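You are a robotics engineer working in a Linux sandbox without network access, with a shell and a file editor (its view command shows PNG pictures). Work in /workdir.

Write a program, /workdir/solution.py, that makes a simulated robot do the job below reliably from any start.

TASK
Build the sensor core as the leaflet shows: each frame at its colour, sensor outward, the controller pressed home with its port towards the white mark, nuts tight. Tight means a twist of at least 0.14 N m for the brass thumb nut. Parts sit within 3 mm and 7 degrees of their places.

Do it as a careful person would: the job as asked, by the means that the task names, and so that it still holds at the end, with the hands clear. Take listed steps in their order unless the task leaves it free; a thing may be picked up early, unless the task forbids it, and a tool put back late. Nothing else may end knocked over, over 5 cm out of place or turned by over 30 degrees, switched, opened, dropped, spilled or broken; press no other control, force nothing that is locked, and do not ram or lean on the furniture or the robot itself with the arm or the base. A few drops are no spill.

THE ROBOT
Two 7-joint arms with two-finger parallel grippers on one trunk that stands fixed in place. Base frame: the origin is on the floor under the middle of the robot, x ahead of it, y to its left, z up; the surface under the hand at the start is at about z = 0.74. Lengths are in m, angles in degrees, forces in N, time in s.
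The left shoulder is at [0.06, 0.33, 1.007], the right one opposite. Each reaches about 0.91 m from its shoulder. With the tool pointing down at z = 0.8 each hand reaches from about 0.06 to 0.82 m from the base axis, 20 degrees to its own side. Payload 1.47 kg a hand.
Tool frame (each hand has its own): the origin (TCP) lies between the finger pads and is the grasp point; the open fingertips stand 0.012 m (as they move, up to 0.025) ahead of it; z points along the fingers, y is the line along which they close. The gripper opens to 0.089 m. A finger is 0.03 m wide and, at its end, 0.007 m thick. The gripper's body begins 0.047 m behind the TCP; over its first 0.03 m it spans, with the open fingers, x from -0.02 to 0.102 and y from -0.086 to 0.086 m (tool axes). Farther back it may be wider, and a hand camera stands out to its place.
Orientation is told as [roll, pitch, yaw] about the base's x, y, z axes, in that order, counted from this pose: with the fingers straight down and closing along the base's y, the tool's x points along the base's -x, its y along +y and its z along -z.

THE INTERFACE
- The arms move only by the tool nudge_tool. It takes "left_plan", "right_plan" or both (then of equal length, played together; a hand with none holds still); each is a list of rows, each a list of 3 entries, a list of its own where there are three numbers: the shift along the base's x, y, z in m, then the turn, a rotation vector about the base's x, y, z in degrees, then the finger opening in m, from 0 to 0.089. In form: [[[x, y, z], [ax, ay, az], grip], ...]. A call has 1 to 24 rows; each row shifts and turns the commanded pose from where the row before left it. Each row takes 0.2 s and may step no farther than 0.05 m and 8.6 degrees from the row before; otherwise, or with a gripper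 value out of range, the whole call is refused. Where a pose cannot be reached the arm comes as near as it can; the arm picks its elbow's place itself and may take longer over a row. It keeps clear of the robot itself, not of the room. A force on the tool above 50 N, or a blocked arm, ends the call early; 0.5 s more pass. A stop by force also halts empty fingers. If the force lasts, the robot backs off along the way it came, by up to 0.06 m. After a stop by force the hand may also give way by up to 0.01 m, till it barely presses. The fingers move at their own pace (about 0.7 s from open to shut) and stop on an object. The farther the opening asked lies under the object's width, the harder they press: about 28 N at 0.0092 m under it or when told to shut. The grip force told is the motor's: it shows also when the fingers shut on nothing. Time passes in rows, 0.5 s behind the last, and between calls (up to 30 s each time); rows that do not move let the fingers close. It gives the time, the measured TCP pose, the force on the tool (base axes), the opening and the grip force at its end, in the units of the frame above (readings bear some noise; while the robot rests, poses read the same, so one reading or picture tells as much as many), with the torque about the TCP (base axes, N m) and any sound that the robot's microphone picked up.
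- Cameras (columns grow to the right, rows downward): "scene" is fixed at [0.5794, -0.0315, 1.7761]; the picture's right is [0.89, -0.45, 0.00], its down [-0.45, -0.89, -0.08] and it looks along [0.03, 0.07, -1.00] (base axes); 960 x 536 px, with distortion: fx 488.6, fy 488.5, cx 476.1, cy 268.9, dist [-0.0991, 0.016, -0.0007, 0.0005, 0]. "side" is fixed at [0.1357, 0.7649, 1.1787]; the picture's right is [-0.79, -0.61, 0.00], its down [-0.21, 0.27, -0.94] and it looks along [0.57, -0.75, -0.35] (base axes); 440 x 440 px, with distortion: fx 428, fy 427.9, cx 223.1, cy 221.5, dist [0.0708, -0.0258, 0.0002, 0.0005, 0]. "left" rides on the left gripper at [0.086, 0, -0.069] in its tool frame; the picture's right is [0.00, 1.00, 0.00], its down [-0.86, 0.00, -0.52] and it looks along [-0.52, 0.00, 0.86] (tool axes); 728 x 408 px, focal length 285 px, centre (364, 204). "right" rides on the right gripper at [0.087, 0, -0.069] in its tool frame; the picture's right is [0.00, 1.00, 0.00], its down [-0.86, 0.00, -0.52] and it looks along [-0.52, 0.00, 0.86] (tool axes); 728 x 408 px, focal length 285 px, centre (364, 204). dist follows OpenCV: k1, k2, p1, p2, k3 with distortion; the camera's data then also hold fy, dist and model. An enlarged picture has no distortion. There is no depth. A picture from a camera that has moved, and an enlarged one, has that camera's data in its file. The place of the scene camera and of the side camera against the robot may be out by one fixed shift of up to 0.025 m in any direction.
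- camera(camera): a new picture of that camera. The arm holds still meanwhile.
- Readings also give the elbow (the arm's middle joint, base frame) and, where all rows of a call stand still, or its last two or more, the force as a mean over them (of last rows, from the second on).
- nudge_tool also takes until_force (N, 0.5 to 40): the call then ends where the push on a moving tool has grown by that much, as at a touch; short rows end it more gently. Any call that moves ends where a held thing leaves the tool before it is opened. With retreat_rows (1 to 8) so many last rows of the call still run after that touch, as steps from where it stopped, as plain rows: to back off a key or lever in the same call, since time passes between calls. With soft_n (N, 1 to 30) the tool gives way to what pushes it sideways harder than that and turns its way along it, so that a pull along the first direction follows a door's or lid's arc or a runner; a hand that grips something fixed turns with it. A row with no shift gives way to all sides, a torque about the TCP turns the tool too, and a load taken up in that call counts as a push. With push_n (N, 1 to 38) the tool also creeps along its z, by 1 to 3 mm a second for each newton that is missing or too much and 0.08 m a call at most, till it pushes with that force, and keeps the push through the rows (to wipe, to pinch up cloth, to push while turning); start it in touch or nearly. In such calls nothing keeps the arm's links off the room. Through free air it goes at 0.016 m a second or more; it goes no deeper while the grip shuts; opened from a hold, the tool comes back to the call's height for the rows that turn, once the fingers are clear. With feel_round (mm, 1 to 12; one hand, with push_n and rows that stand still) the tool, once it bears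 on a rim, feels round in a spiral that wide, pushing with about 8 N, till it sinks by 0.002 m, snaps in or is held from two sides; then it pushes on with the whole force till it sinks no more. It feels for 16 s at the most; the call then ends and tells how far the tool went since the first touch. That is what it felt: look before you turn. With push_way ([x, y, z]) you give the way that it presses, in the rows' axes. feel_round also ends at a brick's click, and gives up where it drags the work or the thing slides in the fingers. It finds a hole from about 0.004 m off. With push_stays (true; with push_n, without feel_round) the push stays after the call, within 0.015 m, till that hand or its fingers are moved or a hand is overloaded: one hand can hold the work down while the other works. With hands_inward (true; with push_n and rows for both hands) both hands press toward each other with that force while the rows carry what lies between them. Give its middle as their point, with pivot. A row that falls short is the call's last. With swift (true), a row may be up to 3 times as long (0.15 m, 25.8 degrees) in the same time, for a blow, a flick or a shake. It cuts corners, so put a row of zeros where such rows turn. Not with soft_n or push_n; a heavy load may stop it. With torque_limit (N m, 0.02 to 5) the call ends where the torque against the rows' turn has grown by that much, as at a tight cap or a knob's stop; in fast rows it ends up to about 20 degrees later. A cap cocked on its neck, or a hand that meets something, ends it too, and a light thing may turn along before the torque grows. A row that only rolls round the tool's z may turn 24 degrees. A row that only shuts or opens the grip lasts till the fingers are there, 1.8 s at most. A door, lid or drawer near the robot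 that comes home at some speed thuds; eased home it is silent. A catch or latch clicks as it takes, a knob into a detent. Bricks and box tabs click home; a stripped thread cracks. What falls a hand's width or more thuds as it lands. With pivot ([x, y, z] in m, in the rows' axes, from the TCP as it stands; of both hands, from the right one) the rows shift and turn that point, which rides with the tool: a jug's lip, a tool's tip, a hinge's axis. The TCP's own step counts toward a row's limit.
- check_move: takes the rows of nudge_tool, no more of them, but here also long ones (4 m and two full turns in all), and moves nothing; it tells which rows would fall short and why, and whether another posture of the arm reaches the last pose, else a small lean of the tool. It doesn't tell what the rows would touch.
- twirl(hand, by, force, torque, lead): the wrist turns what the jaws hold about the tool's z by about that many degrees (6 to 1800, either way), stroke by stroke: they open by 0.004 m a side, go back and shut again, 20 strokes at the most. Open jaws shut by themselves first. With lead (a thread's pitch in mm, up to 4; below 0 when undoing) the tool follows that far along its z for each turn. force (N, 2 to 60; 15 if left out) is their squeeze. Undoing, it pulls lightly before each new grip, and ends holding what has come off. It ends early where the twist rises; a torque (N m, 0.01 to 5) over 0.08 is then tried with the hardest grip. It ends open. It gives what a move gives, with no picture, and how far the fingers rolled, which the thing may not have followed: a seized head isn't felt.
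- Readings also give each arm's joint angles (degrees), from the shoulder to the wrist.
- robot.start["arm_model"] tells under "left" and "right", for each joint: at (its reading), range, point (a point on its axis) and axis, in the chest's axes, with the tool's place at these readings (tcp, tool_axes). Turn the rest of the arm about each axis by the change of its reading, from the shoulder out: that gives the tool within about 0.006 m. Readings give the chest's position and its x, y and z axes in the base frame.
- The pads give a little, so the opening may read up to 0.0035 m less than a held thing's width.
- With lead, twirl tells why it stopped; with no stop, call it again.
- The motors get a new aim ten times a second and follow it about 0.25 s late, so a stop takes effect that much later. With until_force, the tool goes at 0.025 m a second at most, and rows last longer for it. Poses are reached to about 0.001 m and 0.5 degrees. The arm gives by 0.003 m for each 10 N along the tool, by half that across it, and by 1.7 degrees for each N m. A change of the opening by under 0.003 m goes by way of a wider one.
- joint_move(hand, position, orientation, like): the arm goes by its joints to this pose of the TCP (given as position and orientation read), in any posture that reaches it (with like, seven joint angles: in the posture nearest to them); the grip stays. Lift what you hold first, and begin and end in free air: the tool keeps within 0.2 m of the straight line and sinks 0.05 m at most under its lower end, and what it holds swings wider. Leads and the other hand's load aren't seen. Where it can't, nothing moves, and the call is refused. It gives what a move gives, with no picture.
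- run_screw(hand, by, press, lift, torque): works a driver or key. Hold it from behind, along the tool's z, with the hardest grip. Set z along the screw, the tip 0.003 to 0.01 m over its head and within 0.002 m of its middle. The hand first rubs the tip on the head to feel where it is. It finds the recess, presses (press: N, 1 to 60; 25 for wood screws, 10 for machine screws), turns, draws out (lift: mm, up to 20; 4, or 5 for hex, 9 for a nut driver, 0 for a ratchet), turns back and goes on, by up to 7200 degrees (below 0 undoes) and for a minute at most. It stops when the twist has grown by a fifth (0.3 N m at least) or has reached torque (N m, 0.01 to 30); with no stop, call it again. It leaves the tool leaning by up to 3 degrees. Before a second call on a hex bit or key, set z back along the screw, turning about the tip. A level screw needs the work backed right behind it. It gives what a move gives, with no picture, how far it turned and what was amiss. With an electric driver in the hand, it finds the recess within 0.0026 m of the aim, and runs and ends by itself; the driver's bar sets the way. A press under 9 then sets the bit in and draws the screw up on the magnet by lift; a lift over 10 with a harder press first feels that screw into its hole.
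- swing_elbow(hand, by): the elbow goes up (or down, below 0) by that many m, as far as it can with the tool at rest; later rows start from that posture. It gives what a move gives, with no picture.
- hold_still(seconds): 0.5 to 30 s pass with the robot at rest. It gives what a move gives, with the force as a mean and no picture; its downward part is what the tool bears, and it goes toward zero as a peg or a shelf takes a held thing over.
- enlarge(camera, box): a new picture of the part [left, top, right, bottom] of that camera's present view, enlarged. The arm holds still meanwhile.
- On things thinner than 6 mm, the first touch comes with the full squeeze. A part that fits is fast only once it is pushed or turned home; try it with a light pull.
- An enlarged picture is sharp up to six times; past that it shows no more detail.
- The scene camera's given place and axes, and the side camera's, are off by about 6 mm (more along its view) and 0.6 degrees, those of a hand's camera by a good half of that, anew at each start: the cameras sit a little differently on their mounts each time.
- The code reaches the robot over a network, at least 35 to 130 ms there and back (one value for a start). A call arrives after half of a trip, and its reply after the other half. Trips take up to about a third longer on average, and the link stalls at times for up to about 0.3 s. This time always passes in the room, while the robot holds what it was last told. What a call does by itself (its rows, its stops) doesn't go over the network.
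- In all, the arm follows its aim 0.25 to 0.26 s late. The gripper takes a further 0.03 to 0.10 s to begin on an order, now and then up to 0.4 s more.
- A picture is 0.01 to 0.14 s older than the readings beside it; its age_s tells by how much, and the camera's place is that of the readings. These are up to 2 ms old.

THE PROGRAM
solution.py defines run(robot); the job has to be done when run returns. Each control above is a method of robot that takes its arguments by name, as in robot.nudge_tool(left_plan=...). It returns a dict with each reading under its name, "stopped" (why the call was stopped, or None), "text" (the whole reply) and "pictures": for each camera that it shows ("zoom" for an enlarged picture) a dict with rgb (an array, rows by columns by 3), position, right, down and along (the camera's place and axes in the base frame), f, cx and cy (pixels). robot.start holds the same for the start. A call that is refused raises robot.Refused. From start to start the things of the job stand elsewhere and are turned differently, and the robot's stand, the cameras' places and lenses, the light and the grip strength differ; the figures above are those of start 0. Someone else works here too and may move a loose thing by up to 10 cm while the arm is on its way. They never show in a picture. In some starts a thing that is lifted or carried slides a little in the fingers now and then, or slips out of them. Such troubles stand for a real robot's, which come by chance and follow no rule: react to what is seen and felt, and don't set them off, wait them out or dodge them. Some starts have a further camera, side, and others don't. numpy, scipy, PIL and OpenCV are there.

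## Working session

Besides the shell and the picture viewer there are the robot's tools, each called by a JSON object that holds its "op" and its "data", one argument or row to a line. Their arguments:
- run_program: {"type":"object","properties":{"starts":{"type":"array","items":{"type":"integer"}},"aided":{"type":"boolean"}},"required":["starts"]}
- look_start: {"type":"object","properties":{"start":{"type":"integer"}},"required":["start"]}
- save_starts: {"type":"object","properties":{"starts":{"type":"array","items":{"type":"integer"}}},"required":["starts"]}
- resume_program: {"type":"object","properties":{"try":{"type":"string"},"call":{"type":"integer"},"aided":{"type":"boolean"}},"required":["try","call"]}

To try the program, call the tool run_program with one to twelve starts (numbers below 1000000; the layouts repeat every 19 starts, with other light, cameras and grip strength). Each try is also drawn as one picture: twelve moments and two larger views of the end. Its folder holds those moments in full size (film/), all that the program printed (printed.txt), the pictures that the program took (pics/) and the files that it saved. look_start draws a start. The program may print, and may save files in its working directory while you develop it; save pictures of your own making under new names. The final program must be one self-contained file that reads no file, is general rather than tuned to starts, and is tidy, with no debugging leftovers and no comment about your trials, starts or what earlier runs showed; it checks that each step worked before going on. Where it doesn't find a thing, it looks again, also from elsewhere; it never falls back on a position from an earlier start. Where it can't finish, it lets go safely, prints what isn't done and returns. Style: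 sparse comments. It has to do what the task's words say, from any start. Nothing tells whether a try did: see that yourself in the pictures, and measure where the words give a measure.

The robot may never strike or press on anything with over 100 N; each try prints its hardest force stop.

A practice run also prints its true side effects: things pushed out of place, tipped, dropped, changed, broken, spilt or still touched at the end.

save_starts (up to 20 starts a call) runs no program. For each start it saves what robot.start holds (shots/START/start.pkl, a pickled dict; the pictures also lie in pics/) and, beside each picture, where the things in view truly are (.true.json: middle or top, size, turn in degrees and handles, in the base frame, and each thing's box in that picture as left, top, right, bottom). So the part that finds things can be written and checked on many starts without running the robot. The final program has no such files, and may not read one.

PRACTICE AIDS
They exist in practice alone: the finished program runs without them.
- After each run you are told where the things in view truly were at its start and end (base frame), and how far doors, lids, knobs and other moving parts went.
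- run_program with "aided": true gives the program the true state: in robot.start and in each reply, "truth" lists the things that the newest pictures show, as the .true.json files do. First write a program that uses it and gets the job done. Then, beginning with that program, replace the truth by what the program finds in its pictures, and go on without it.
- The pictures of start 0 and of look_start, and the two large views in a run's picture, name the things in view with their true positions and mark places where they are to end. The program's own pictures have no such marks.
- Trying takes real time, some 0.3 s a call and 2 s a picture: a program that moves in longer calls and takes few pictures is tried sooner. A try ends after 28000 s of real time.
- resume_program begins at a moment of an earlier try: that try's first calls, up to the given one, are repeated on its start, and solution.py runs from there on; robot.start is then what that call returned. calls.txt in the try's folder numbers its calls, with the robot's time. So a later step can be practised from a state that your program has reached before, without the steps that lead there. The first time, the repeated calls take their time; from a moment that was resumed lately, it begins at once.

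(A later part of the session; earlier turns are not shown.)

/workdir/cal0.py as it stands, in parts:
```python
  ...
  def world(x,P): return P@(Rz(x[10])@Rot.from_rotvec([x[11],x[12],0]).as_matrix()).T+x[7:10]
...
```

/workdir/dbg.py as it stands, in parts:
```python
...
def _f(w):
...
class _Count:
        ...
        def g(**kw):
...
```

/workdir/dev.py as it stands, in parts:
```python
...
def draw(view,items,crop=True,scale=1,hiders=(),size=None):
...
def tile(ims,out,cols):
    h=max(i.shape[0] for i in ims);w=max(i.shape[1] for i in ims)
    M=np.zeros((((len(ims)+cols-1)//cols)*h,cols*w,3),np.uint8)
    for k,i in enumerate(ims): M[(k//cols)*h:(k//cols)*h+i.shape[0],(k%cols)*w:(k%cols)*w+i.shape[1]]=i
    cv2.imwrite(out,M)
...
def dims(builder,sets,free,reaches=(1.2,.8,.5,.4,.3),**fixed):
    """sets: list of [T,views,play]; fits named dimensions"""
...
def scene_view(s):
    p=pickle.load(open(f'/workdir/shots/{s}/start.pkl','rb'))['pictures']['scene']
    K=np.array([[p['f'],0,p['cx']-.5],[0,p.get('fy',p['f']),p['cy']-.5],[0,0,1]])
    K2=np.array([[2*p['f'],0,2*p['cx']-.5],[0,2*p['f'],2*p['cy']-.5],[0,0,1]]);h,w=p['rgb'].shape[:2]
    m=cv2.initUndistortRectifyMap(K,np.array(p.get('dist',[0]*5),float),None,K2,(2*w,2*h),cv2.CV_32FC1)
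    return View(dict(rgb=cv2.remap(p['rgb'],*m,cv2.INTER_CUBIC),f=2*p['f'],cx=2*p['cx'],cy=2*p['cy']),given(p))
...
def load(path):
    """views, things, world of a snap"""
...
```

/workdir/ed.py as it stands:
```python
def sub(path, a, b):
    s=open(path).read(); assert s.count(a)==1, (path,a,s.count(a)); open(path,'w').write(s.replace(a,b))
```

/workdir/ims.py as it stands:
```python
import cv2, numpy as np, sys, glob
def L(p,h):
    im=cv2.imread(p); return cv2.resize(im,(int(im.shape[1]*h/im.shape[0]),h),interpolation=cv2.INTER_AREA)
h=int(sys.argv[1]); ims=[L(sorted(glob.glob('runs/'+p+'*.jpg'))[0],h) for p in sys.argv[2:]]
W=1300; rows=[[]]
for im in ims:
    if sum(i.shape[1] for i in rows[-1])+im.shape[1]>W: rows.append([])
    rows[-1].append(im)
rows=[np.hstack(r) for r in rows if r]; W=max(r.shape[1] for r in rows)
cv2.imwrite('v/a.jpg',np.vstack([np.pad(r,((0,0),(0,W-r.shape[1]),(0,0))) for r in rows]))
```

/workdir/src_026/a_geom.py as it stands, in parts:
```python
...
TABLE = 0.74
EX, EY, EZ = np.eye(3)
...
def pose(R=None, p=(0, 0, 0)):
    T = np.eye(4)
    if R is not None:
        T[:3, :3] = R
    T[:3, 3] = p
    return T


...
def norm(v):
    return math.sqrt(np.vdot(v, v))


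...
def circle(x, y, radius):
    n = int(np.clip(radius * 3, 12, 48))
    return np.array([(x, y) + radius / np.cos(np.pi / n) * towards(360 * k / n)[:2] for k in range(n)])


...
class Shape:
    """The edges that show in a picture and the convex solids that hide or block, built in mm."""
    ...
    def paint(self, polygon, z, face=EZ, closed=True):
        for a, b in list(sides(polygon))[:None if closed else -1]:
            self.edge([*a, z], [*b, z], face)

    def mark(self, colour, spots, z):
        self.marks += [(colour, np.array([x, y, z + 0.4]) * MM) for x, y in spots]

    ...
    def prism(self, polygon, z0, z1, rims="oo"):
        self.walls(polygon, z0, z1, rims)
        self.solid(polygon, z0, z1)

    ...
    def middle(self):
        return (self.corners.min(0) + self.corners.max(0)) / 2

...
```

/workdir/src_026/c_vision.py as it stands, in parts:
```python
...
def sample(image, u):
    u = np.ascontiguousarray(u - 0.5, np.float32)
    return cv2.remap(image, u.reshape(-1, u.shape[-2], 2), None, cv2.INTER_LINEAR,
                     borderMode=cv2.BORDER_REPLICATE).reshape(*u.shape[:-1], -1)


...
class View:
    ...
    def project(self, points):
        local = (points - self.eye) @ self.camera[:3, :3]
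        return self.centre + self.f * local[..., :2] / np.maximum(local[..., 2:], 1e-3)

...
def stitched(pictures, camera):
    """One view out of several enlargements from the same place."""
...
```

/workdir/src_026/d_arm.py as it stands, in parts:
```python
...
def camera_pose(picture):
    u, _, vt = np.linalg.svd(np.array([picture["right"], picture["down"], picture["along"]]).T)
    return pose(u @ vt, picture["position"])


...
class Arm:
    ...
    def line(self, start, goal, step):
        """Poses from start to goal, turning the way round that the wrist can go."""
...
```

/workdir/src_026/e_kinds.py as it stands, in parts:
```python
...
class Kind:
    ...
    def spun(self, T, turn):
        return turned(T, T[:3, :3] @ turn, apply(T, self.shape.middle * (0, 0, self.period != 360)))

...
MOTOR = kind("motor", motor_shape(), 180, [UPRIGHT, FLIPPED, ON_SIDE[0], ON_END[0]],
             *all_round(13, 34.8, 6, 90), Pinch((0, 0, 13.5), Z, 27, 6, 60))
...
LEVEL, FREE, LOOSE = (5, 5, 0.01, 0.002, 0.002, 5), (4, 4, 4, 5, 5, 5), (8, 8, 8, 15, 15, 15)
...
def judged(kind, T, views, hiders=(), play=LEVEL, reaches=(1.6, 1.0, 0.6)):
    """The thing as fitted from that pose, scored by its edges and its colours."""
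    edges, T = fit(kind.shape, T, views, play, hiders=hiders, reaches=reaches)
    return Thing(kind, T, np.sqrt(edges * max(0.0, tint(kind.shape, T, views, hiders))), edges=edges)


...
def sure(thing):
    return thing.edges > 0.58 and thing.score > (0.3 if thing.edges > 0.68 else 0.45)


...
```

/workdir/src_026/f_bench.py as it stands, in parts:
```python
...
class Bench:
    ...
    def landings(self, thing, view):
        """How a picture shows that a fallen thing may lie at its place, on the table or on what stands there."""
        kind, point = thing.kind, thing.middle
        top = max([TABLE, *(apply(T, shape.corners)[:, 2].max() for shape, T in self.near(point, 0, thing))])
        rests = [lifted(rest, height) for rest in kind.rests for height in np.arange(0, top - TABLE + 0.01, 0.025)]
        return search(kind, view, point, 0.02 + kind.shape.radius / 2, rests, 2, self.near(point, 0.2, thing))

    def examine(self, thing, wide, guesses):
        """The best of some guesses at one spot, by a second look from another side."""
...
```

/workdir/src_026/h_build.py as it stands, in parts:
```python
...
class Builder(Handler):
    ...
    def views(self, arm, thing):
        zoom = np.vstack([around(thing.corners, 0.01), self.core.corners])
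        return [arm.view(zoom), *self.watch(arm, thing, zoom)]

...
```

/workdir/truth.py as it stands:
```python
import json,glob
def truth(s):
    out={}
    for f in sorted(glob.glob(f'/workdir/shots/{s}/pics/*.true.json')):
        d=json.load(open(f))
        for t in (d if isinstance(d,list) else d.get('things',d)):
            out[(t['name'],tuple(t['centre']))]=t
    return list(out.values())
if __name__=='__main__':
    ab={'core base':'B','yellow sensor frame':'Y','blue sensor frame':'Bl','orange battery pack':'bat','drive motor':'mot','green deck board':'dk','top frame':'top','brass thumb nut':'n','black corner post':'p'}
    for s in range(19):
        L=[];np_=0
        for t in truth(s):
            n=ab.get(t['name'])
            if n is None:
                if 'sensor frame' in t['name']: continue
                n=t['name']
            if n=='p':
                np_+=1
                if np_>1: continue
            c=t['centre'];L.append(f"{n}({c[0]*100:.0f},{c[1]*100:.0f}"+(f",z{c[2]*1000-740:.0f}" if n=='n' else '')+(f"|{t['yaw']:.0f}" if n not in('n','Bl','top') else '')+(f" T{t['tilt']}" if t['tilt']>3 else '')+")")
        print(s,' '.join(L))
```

View /workdir/v/a.jpg

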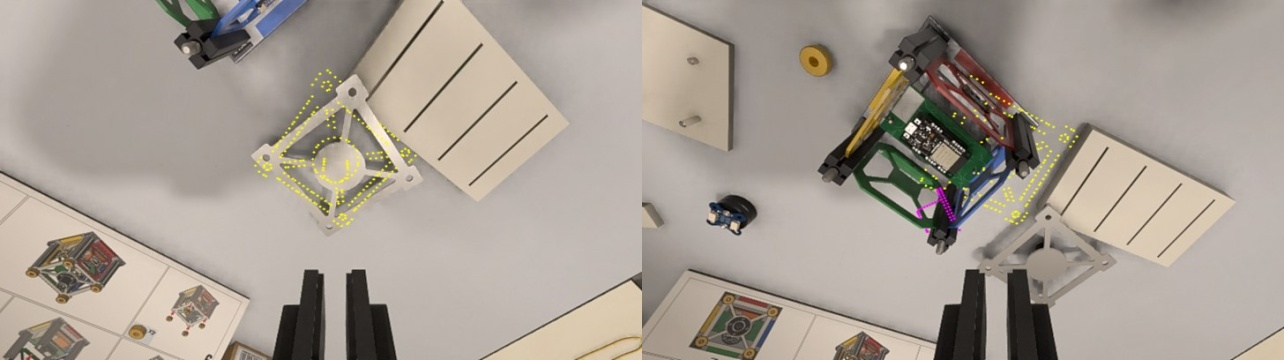

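```bash
cd /workdir && sed -n 49,69p src/b_models.py; sed -n 144,182p src/b_models.py; ./lg 026_start5 | sed -n '/==== step motor/,/==== step deck/p' | grep "DROPPED\|TROUBLE\|located\|^\S* \S* grasp \|drag\|GAVE\|snap.*close" | awk '$1>1066' | grep -v "s0\.[0-3]" | cut -c1-80 | grep -A1 "DROP\|TROUB\|located\|grasp\|drag\|GAVE" | grep -v "^--" | head -70; python3 ims.py 240 026_start5/k046 026_start5/k050 026_start5/k052 026_start5/k058 026_start5/k073 026_start5/k083
```

```text
def motor_shape():
    s = Shape(1.5)
    s.prism(circle(0, 0, 17.4), 0, 18)
    s.solid(rect(-12.5, 12.5, -12.5, 12.5), 22.6, 24.2)
    for i in (-1, 1):
        s.prism(rect(*sorted((i * 7.3, i * 13.1)), -5.05, 5.05), 24.2, 27.6, "-a")
        s.paint(circle(0, i * 9.6, 3.2), 24.7)
        s.mark("not dark", [(i * 10.2, -2), (i * 10.2, 2)], 27.6)
        for j in (-1, 1):
            ear = [(i * 11.9, j * 11.5) + 4.7 * towards(heading((i, j)) + a)[:2] for a in range(-90, 91, 20)]
            s.paint(np.array(ear), 24.2, closed=False)
            s.solid(circle(i * 11.9, j * 11.5, 4.6), 22.6, 24.2)
    s.mark("dark", [*rect(-8, 8, -10, 10), *rect(-3, 3, -3, 3)], 24.2)
    s.mark("dark", quarters([15, 0]), 18)
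    s.mark("not dark", quarters([26, 0]) + quarters([20, 20]), 12)
    s.mark("dark", quarters([10, 0]), -0.8)
    s.mark("dark", quarters([18.2, 0]) + quarters([12.9, 12.9]), 6)
    s.mark("not dark", [(-6, 0), (6, 0)], -10)
    return s


def top_shape():
    s = Shape(2.5)
    for line in ([[51.5, -34], [51.5, 34]], [[42.7, -32], [42.7, 32]], [[56.9, 39], [56.9, 54.9]],
                 [[54.9, 56.9], [39, 56.9]], [[22.7, 19], [37.7, 34]], [[19, 22.7], [34, 37.7]]):
        for copy in quarters(line):
            s.paint(copy, 3, closed=False)
            s.paint(copy, 0, -EZ, closed=False)
    for x, y in quarters([ROD, ROD]):
        s.paint(circle(x, y, 3.55), 3)
    for block in quarters(rect(42.7, 51.5, -37, 37)) + quarters(rect(37, 56.9, 37, 56.9)):
        s.solid(block, 0, 3)
    s.prism(circle(0, 0, 21.8), 3, 5.8)
    s.prism(circle(0, 0, 11), 5.8, 29.1, "-o")
    s.mark("dark", quarters([17, 0]) + quarters([12, 12]), 5.8)
    s.mark("dark", quarters([5, 5]), 29.1)
    s.mark("not dark", quarters([33, 0]) + quarters([24, 24]), 3)
    return s


def nut_shape():
    s = Shape(1.5)
    s.prism(circle(0, 0, 11), 3.3, 12.2)
    s.prism(circle(0, 0, 7), 0, 2.7, "a-")
    s.paint(circle(0, 0, 3.65), 12.8)
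    s.paint(circle(0, 0, 3.65), 0, -EZ)
    s.mark("brass", quarters([8, 0]) + quarters([5, 5]), 12.8)
    s.mark("brass", quarters([9, 0]) + quarters([6.5, 6.5]), 2.4)
    s.mark("not brass", quarters([18, 0]) + quarters([13, 13]), 7)
    return s


def collar_shape():
    """The ring that shows only on a nut that lies upside down."""
    s = Shape(1)
    s.paint(circle(0, 0, 7), 0, -EZ)
    s.solids = nut_shape().solids
    return s


1121 #601 located <motor (522.5,-201.8,757.5|-108.2 t91.0) s0.51> 0.54 from [<mo
1121 #601   snap k093_close
1151 #617 located <motor (794.9,151.0,797.2|82.2 t174.4) s0.47> 0.36 from [<moto
1151 #617   snap k096_close
1170 #629 located <motor (670.4,355.7,758.0|50.9 t170.1) s0.55> 0.43 from [<moto
1170 #629   snap k099_close
1192 #639 located <motor (522.1,-198.8,768.9|-113.0 t89.1) s0.50> 0.41 from [<mo
1192 #639   snap k101_close
1216 #654 located <motor (488.4,-215.5,738.7|-147.0 t152.2) s0.71> 0.66 from [<m
1216 #654   snap k105_close
1216 #654 TROUBLE the motor cannot be gripped where it lies
1232 #663   snap k107_close
1254 #682 located <motor (519.8,-181.8,802.5|172.1 t178.3) s0.43> 0.48 from [<mo
1254 #682   snap k112_close
1321 #722 located <motor (643.2,144.0,747.5|-48.1 t94.1) s0.59> 0.51 from [<moto
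1321 #722   snap k122_close
1374 #752 TROUBLE the motor cannot be gripped where it lies
1394 #761   snap k129_close
1394 #761 TROUBLE the motor cannot be gripped where it lies
1415 #770   snap k131_close
1520 #837 drag <motor (625.6,122.4,734.9|-144.1 t99.9) s0.69> (621.0,125.7,777.1
1545 #851 TROUBLE the motor cannot be gripped where it lies
1559 #860   snap k146_close
1559 #860 grasp left 463 60 w27 (640.6,123.2,770.2|128.9 t172.2)
1584 #870 TROUBLE the motor slipped out of the fingers
1603 #885   snap k150_close
1633 #898 located <motor (647.8,135.1,764.0|130.8 t81.4) s0.51> 0.38 from [<moto
1633 #898   snap k153_close
1654 #904 located <motor (651.3,134.3,744.3|126.6 t83.2) s0.56> 0.52 from [<moto
1654 #904   snap k155_close
1678 #917 located <motor (673.1,149.0,756.8|-49.0 t92.8) s0.55> 0.45 from [<moto
1678 #917   snap k158_close
1762 #966 located <motor (669.2,149.7,745.5|-49.2 t89.8) s0.51> 0.45 from [<moto
1762 #966   snap k166_close
1933 #1044 TROUBLE the motor is nowhere to be seen
1940 #1047 GAVE UP trying again did not help
```

View /workdir/v/a.jpg

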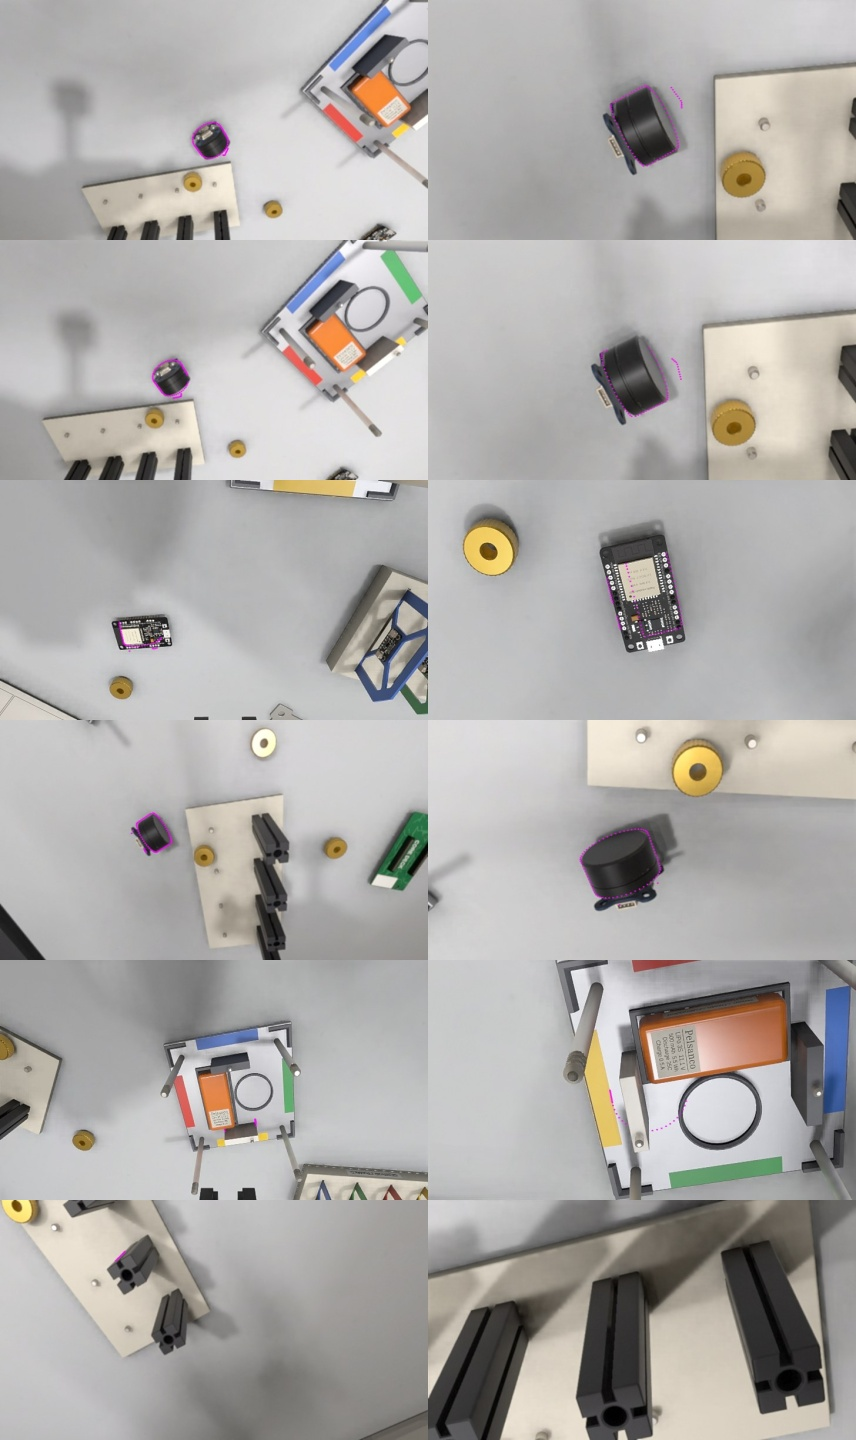

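```bash
cd /workdir && cat > t51.py <<'E'
from dev import *
ims=[]
for s in (5,7):
    v=scene_view(s)
    x,y=np.meshgrid(np.arange(1.15,-0.05,-.002),np.arange(.9,-.8,-.002),indexing='ij')
    im=sample(v.rgb,v.project(np.dstack([x,y,x*0+TABLE])))[...,::-1].copy()
    for X in (0.14,.25,.91): cv2.line(im,(0,int((1.15-X)/.002)),(30,int((1.15-X)/.002)),(0,0,255))
    for Y in (-.53,.57): cv2.line(im,(int((.9-Y)/.002),0),(int((.9-Y)/.002),600),(0,0,255))
    ims.append(cv2.resize(im,None,fx=.75,fy=.75,interpolation=cv2.INTER_AREA))
for r in ('026_start5/k001','026_start7/k001'):
    t=pickle.load(open(f'runs/{r}_overview.pkl','rb'))['tiles'];v=stitched(t,camera_pose(t[0]))
    im=sample(v.rgb,v.project(np.dstack([x,y,x*0+TABLE])))[...,::-1].copy()
    ims.append(cv2.resize(im,None,fx=.75,fy=.75,interpolation=cv2.INTER_AREA))
tile(ims,'v/a.jpg',2)
E
python3 t51.py; ./lg 026_start0 | grep -B12 -A8 "TROUBLE the left hand" | cut -c1-200
```

```text
711 #516 grasp right 138 60 w2 (579.5,-57.9,829.5|92.3 t180.0)
743 #520 before pick 0.823 [0.13 0.05 0.00]
743 #520   snap k060_pick
749 #523 at grasp [-0.00 -0.00 0.00] [-0.09 -0.20 0.19] [0.00 0.20 0.50]
750 #524 gripped 1.8 [0.60 0.60 -0.10]
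752 #525 lifted 1.8 [-0.10 0.30 -0.70]
766 #532 to pass <blue frame (450.2,-72.8,938.2|-89.0 t89.7) s0.32> 0.575 was <blue frame (449.7,-100.0,949.4|-90.0 t90.2) s0.89>
766 #532   snap k061_pass
776 #536 at grasp [0.00 0.00 0.00] [-0.13 0.02 0.20] [0.00 0.40 0.10]
777 #537 gripped 1.6 [-0.20 0.90 0.00]
792 #543 stop left stopped in row 4 (left hand): the force on the tool changed by as much as was asked; the commanded pose now lies on the row's line, as far along as the tool got [0.10 0.60 0.50]
792 #543 short [-1.4 2.9 -18.4] [0.27 0.11 -0.21] [26.2 17.6 0.50 97.7 0.20 64.4 -60.4] 119 0.509 stopped in row 4 (left hand): the force on the tool changed by as much as was asked; the commanded pos
792 #543 TROUBLE the left hand did not get there
794 #544 lifted 1.6 [-1.2 -0.20 -0.30]
796 #546 stop left stopped in row 4 (left hand): the force on the tool changed by as much as was asked; the commanded pose now lies on the row's line, as far along as the tool got [0.60 -0.40 0.40]
796 #546 short [-0.23 0.08 -20.2] [0.27 0.11 -0.21] [25.7 17.0 0.80 98.2 0.10 64.5 -60.5] 119 0.509 stopped in row 4 (left hand): the force on the tool changed by as much as was asked; the commanded p
806 #553   snap k062_wide
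811 #556 located <blue frame (607.0,95.4,745.3|48.4 t6.5) s0.86> 0.78 from [<blue frame (606.3,95.3,742.7|-44.0 t180.0) s0.70> <blue frame (606.6,95.3,751.7|137.3 t15.0) s0.39> <blue frame (605.9,96.7
811 #556   snap k063_close
811 #556   off [49.0 14.0 -43.8] 83.5 -5.56
811 #556 grasp right 95 15 w8.3 (641.9,74.7,770.6|46.7 t164.2)
```

View /workdir/v/a.jpg

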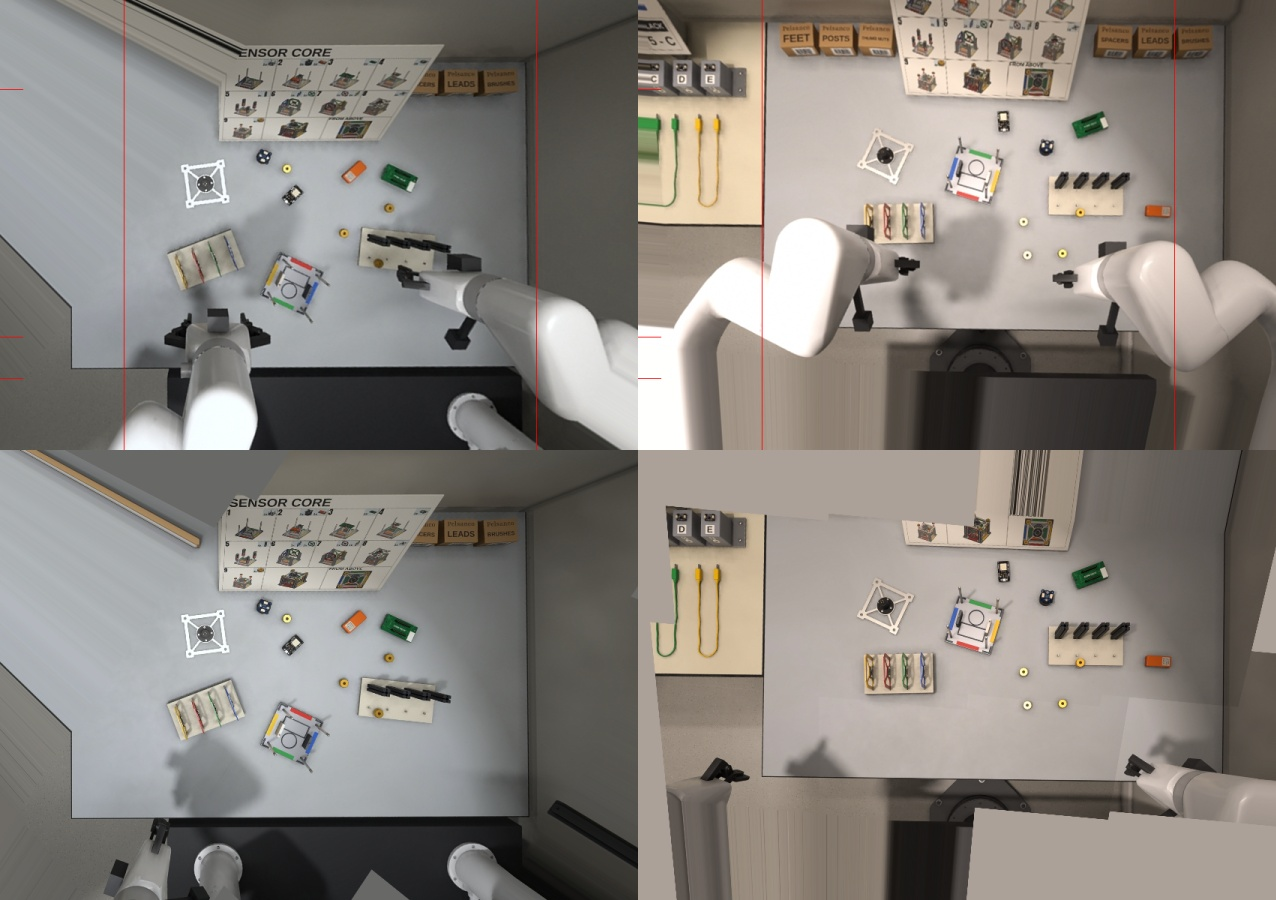

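```bash
cd /workdir && python3 - <<'E'
from ed import sub
sub('src/b_models.py','''            s.paint(np.array(ear), 24.2, closed=False)
''','''            s.paint(np.array(ear), 24.2, closed=False)
            s.paint(np.array(ear), 23, -EZ, closed=False)
            s.mark("dark", [(i * 14.3, j * 13.9), (i * 15.3, j * 11), (i * 11.4, j * 14.9)], 22)
''')
E
cat > t52.py <<'E'
from dev import *
from dev import _f
import multiprocessing as mp,sys,io,contextlib
class S(Bench):
    def __init__(s,world,views): s.things=world;s.core=world[0];s.phantoms=[];s.views=views;s.doubts=0
    def nearest(s,p): return type('A',(),dict(shoulder=np.array([.06,.33*np.sign(p[1]),1]),side=1))
    def look(s,*a,**k): return s.views[1]
def job(p):
    views,(th,),world=load(f'runs/{p}_close.pkl')
    me=min((t for t in world if t.kind is th.kind and not t.seated),key=lambda t:norm(t.middle-th.middle));me.fallen=True
    b=S(world,views);t0=time.time();o=io.StringIO()
    me.T=pose(p=(*th.middle[:2],TABLE+.01))
    with contextlib.redirect_stdout(o):
        G=sorted((g for g in b.landings(me,views[0]) if g.score>.25 and norm((g.middle-th.middle)[:2])<.04),key=lambda g:-g.score)
        if not G: return f'{p} no guess',[]
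        r=b.examine(me,views[0],G)
    return f"{p} was {_f(th)} now {_f(r)} e{r.edges:.2f} sure {sure(r)} {'tumbled' if 'tumbling' in o.getvalue() else ''} {time.time()-t0:.0f}s",[draw(v,[r.body],size=(160,140)) for v in views]
if __name__=='__main__':
  ims=[]
  with mp.Pool(2) as P:
    for o,r in P.imap(job,sys.argv[1:]): print(o,flush=True);ims+=r
  tile(ims,'v/a.jpg',8)
E
export OMP_NUM_THREADS=1; python3 t52.py 026_start5/k0{46,48,50,56,58,60,62} 025_start5/k07{1,5}
```

```text
026_start5/k046 was <motor (408.6,-52.5,756.3|-96.5 t111.9) s0.00> now <motor (428.4,-47.3,756.3|-74.3 t96.4) s0.47> e0.49 sure False tumbled 17s
026_start5/k048 was <motor (408.8,-52.0,758.5|106.7 t115.0) s0.00> now <motor (428.0,-47.2,757.1|-75.7 t93.9) s0.48> e0.44 sure False tumbled 16s
026_start5/k050 was <motor (408.9,-51.8,758.0|-15.6 t113.0) s0.00> now <motor (427.7,-48.0,755.6|-74.7 t90.2) s0.52> e0.46 sure False tumbled 18s
026_start5/k056 was <motor (426.9,-46.9,755.3|-83.3 t88.4) s0.00> now <motor (427.7,-46.9,758.4|-73.7 t90.0) s0.57> e0.49 sure False tumbled 17s
026_start5/k058 was <motor (426.9,-46.4,755.9|106.3 t88.1) s0.00> now <motor (427.0,-46.4,755.9|106.8 t88.1) s0.64> e0.53 sure False tumbled 15s
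026_start5/k060 was <motor (427.1,-46.5,755.7|110.5 t88.8) s0.00> now <motor (427.5,-46.7,756.5|-77.9 t89.2) s0.63> e0.49 sure False tumbled 17s
026_start5/k062 was <motor (426.9,-46.3,756.5|106.8 t89.3) s0.00> now <motor (426.8,-46.8,755.8|-87.8 t87.9) s0.60> e0.47 sure False tumbled 16s
025_start5/k071 was <motor (410.6,115.1,768.0|116.3 t153.0) s0.00> now <motor (398.7,119.7,766.0|-104.0 t88.8) s0.56> e0.55 sure False tumbled 15s
025_start5/k075 was <motor (408.4,114.4,771.6|47.4 t162.9) s0.00> now <motor (399.1,120.0,764.5|-155.6 t91.4) s0.61> e0.53 sure False tumbled 14s
```

View /workdir/v/a.jpg

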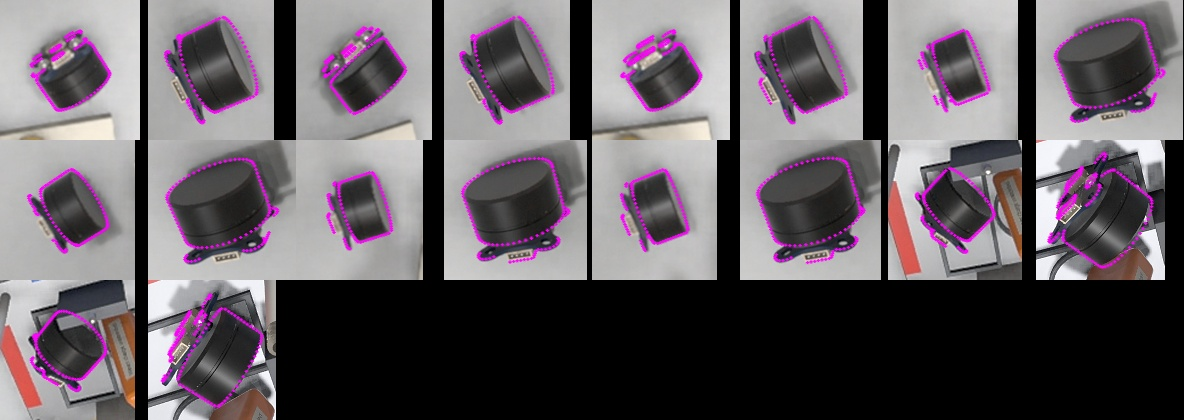

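```bash
cd /workdir && cat > t53.py <<'E'
from dev import *
from dev import _f
V=[load(f'runs/026_start5/k0{k}_close.pkl')[0] for k in (46,50,58,60)]
views=[v[1] for v in V]+[V[0][0],V[2][0]]
T=load('runs/026_start5/k058_close.pkl')[1][0].T
def cyl(r=17.4,h=18.):
    s=Shape(1.5);s.prism(circle(0,0,r),0,h);return s
sets=[[T,views,(5,5,5,5,5,5)]]
dims(cyl,sets,['r','h'],reaches=(2.5,2,1.2,.8,.5,.4))
T=sets[0][0];print(_f(T))
R=[judged(MOTOR,MOTOR.spun(T,EZ*a),views,(),FREE) for a in range(0,180,15)]
for r in R: print(_f(r),round(r.edges,2))
b=max(R,key=merit)
tile([draw(v,[b.body],size=(430,400)) for v in (views[0],views[2],views[4])],'v/a.jpg',3)
E
python3 t53.py
```

```text
cyl {'r': 16.76, 'h': 17.17}
(427.0,-46.4,758.7|105.9 t92.9)
<motor (427.2,-46.6,757.1|106.5 t90.3) s0.52> 0.44
<motor (427.0,-46.6,756.7|107.5 t90.0) s0.49> 0.42
<motor (427.1,-46.7,757.0|105.3 t90.6) s0.34> 0.4
<motor (427.1,-46.7,757.0|105.5 t90.4) s0.34> 0.41
<motor (427.0,-46.7,756.8|105.4 t90.3) s0.34> 0.38
<motor (427.3,-46.7,757.2|-68.7 t90.5) s0.52> 0.41
<motor (427.3,-46.7,757.3|-73.3 t90.2) s0.56> 0.45
<motor (427.0,-46.6,756.6|-72.5 t90.2) s0.47> 0.4
<motor (427.1,-46.7,757.0|-73.4 t90.6) s0.35> 0.4
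<motor (427.0,-46.7,756.9|-73.2 t90.5) s0.33> 0.39
<motor (427.1,-46.7,757.1|-73.6 t90.5) s0.33> 0.38
<motor (427.2,-46.7,757.2|-74.2 t90.6) s0.42> 0.38
```

View /workdir/v/a.jpg

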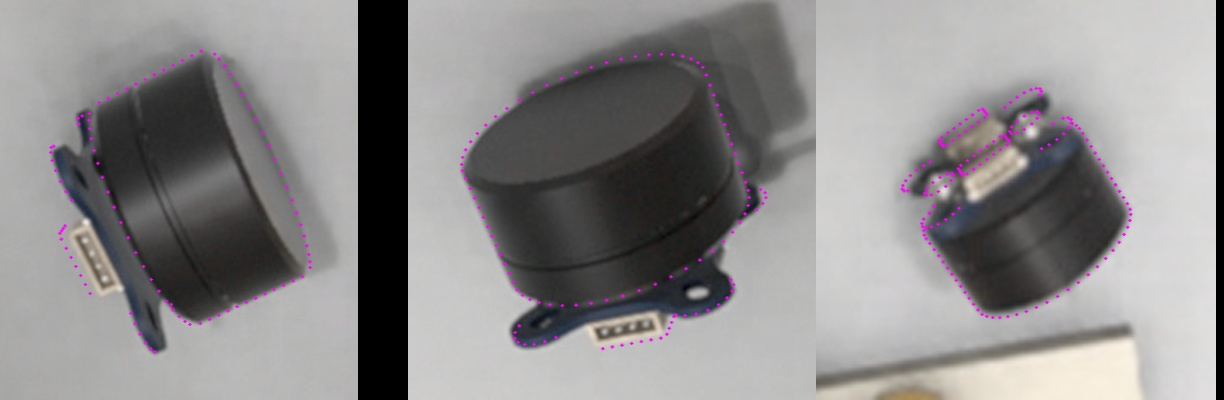

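```bash
cd /workdir && ls && diff -r src src_026; cat mk; wc -l src/*
```

```text
__pycache__
audit.pkl
cal0.py
calL3.pkl
calR3.pkl
calx.pkl
dbg.py
dev.py
e1.py
e19.py
e20.py
e21.py
e22.py
e23.py
e24.py
e25.py
e26.py
e27.py
ed.py
fake.py
ims.py
lg
lib0.py
lint.py
mc.py
meas.py
mk
mkx
mont.py
mounts3.pkl
ortho.py
p.txt
parts3.pkl
pics
poses50.pkl
pz.py
pz2.py
r3.pkl
runs
s1.py
s2.py
s3.py
s4.py
s5.py
s6.py
sbase.py
sc.py
shots
slips.py
solution.py
src
src_018
src_019
src_021
src_021pre
src_023
src_025
src_026
src_v1
st.py
start0
t1.py
t10.py
t11.py
t12.py
t13.py
t14.py
t15.py
t16.py
t17.py
t18.py
t19.py
t2.py
t20.py
t21.py
t22.py
t23.py
t24.py
t25.py
t26.py
t27.py
t28.py
t29.py
t3.py
t30.py
t31.py
t32.py
t33.py
t34.py
t35.py
t36.py
t37.py
t38.py
t39.py
t4.py
t40.py
t41.py
t42.py
t43.py
t44.py
t45.py
t46.py
t47.py
t48.py
t49.py
t5.py
t50.py
t51.py
t52.py
t53.py
t6.py
t7.py
t8.py
t9.py
truth.py
v
worlds.pkl
worlds.py
x1.py
x2.py
x3.py
x4.py
x5.py
diff -r src/b_models.py src_026/b_models.py
60,61d59
<             s.paint(np.array(ear), 23, -EZ, closed=False)
<             s.mark("dark", [(i * 14.3, j * 13.9), (i * 15.3, j * 11), (i * 11.4, j * 14.9)], 22)
#!/bin/bash
# ./mk: development build; ./mk final: the clean program
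cd /workdir
if [ "$1" = final ]; then cat src/[a-y]_*.py | grep -v '#dbg' > solution.py
else cat src/[a-y]_*.py dbg.py $1 > solution.py; fi
python3 -m py_compile solution.py && python3 lint.py
   261 src/a_geom.py
   224 src/b_models.py
   295 src/c_vision.py
   257 src/d_arm.py
   277 src/e_kinds.py
   403 src/f_bench.py
   371 src/g_hands.py
   413 src/h_build.py
  2501 total
```

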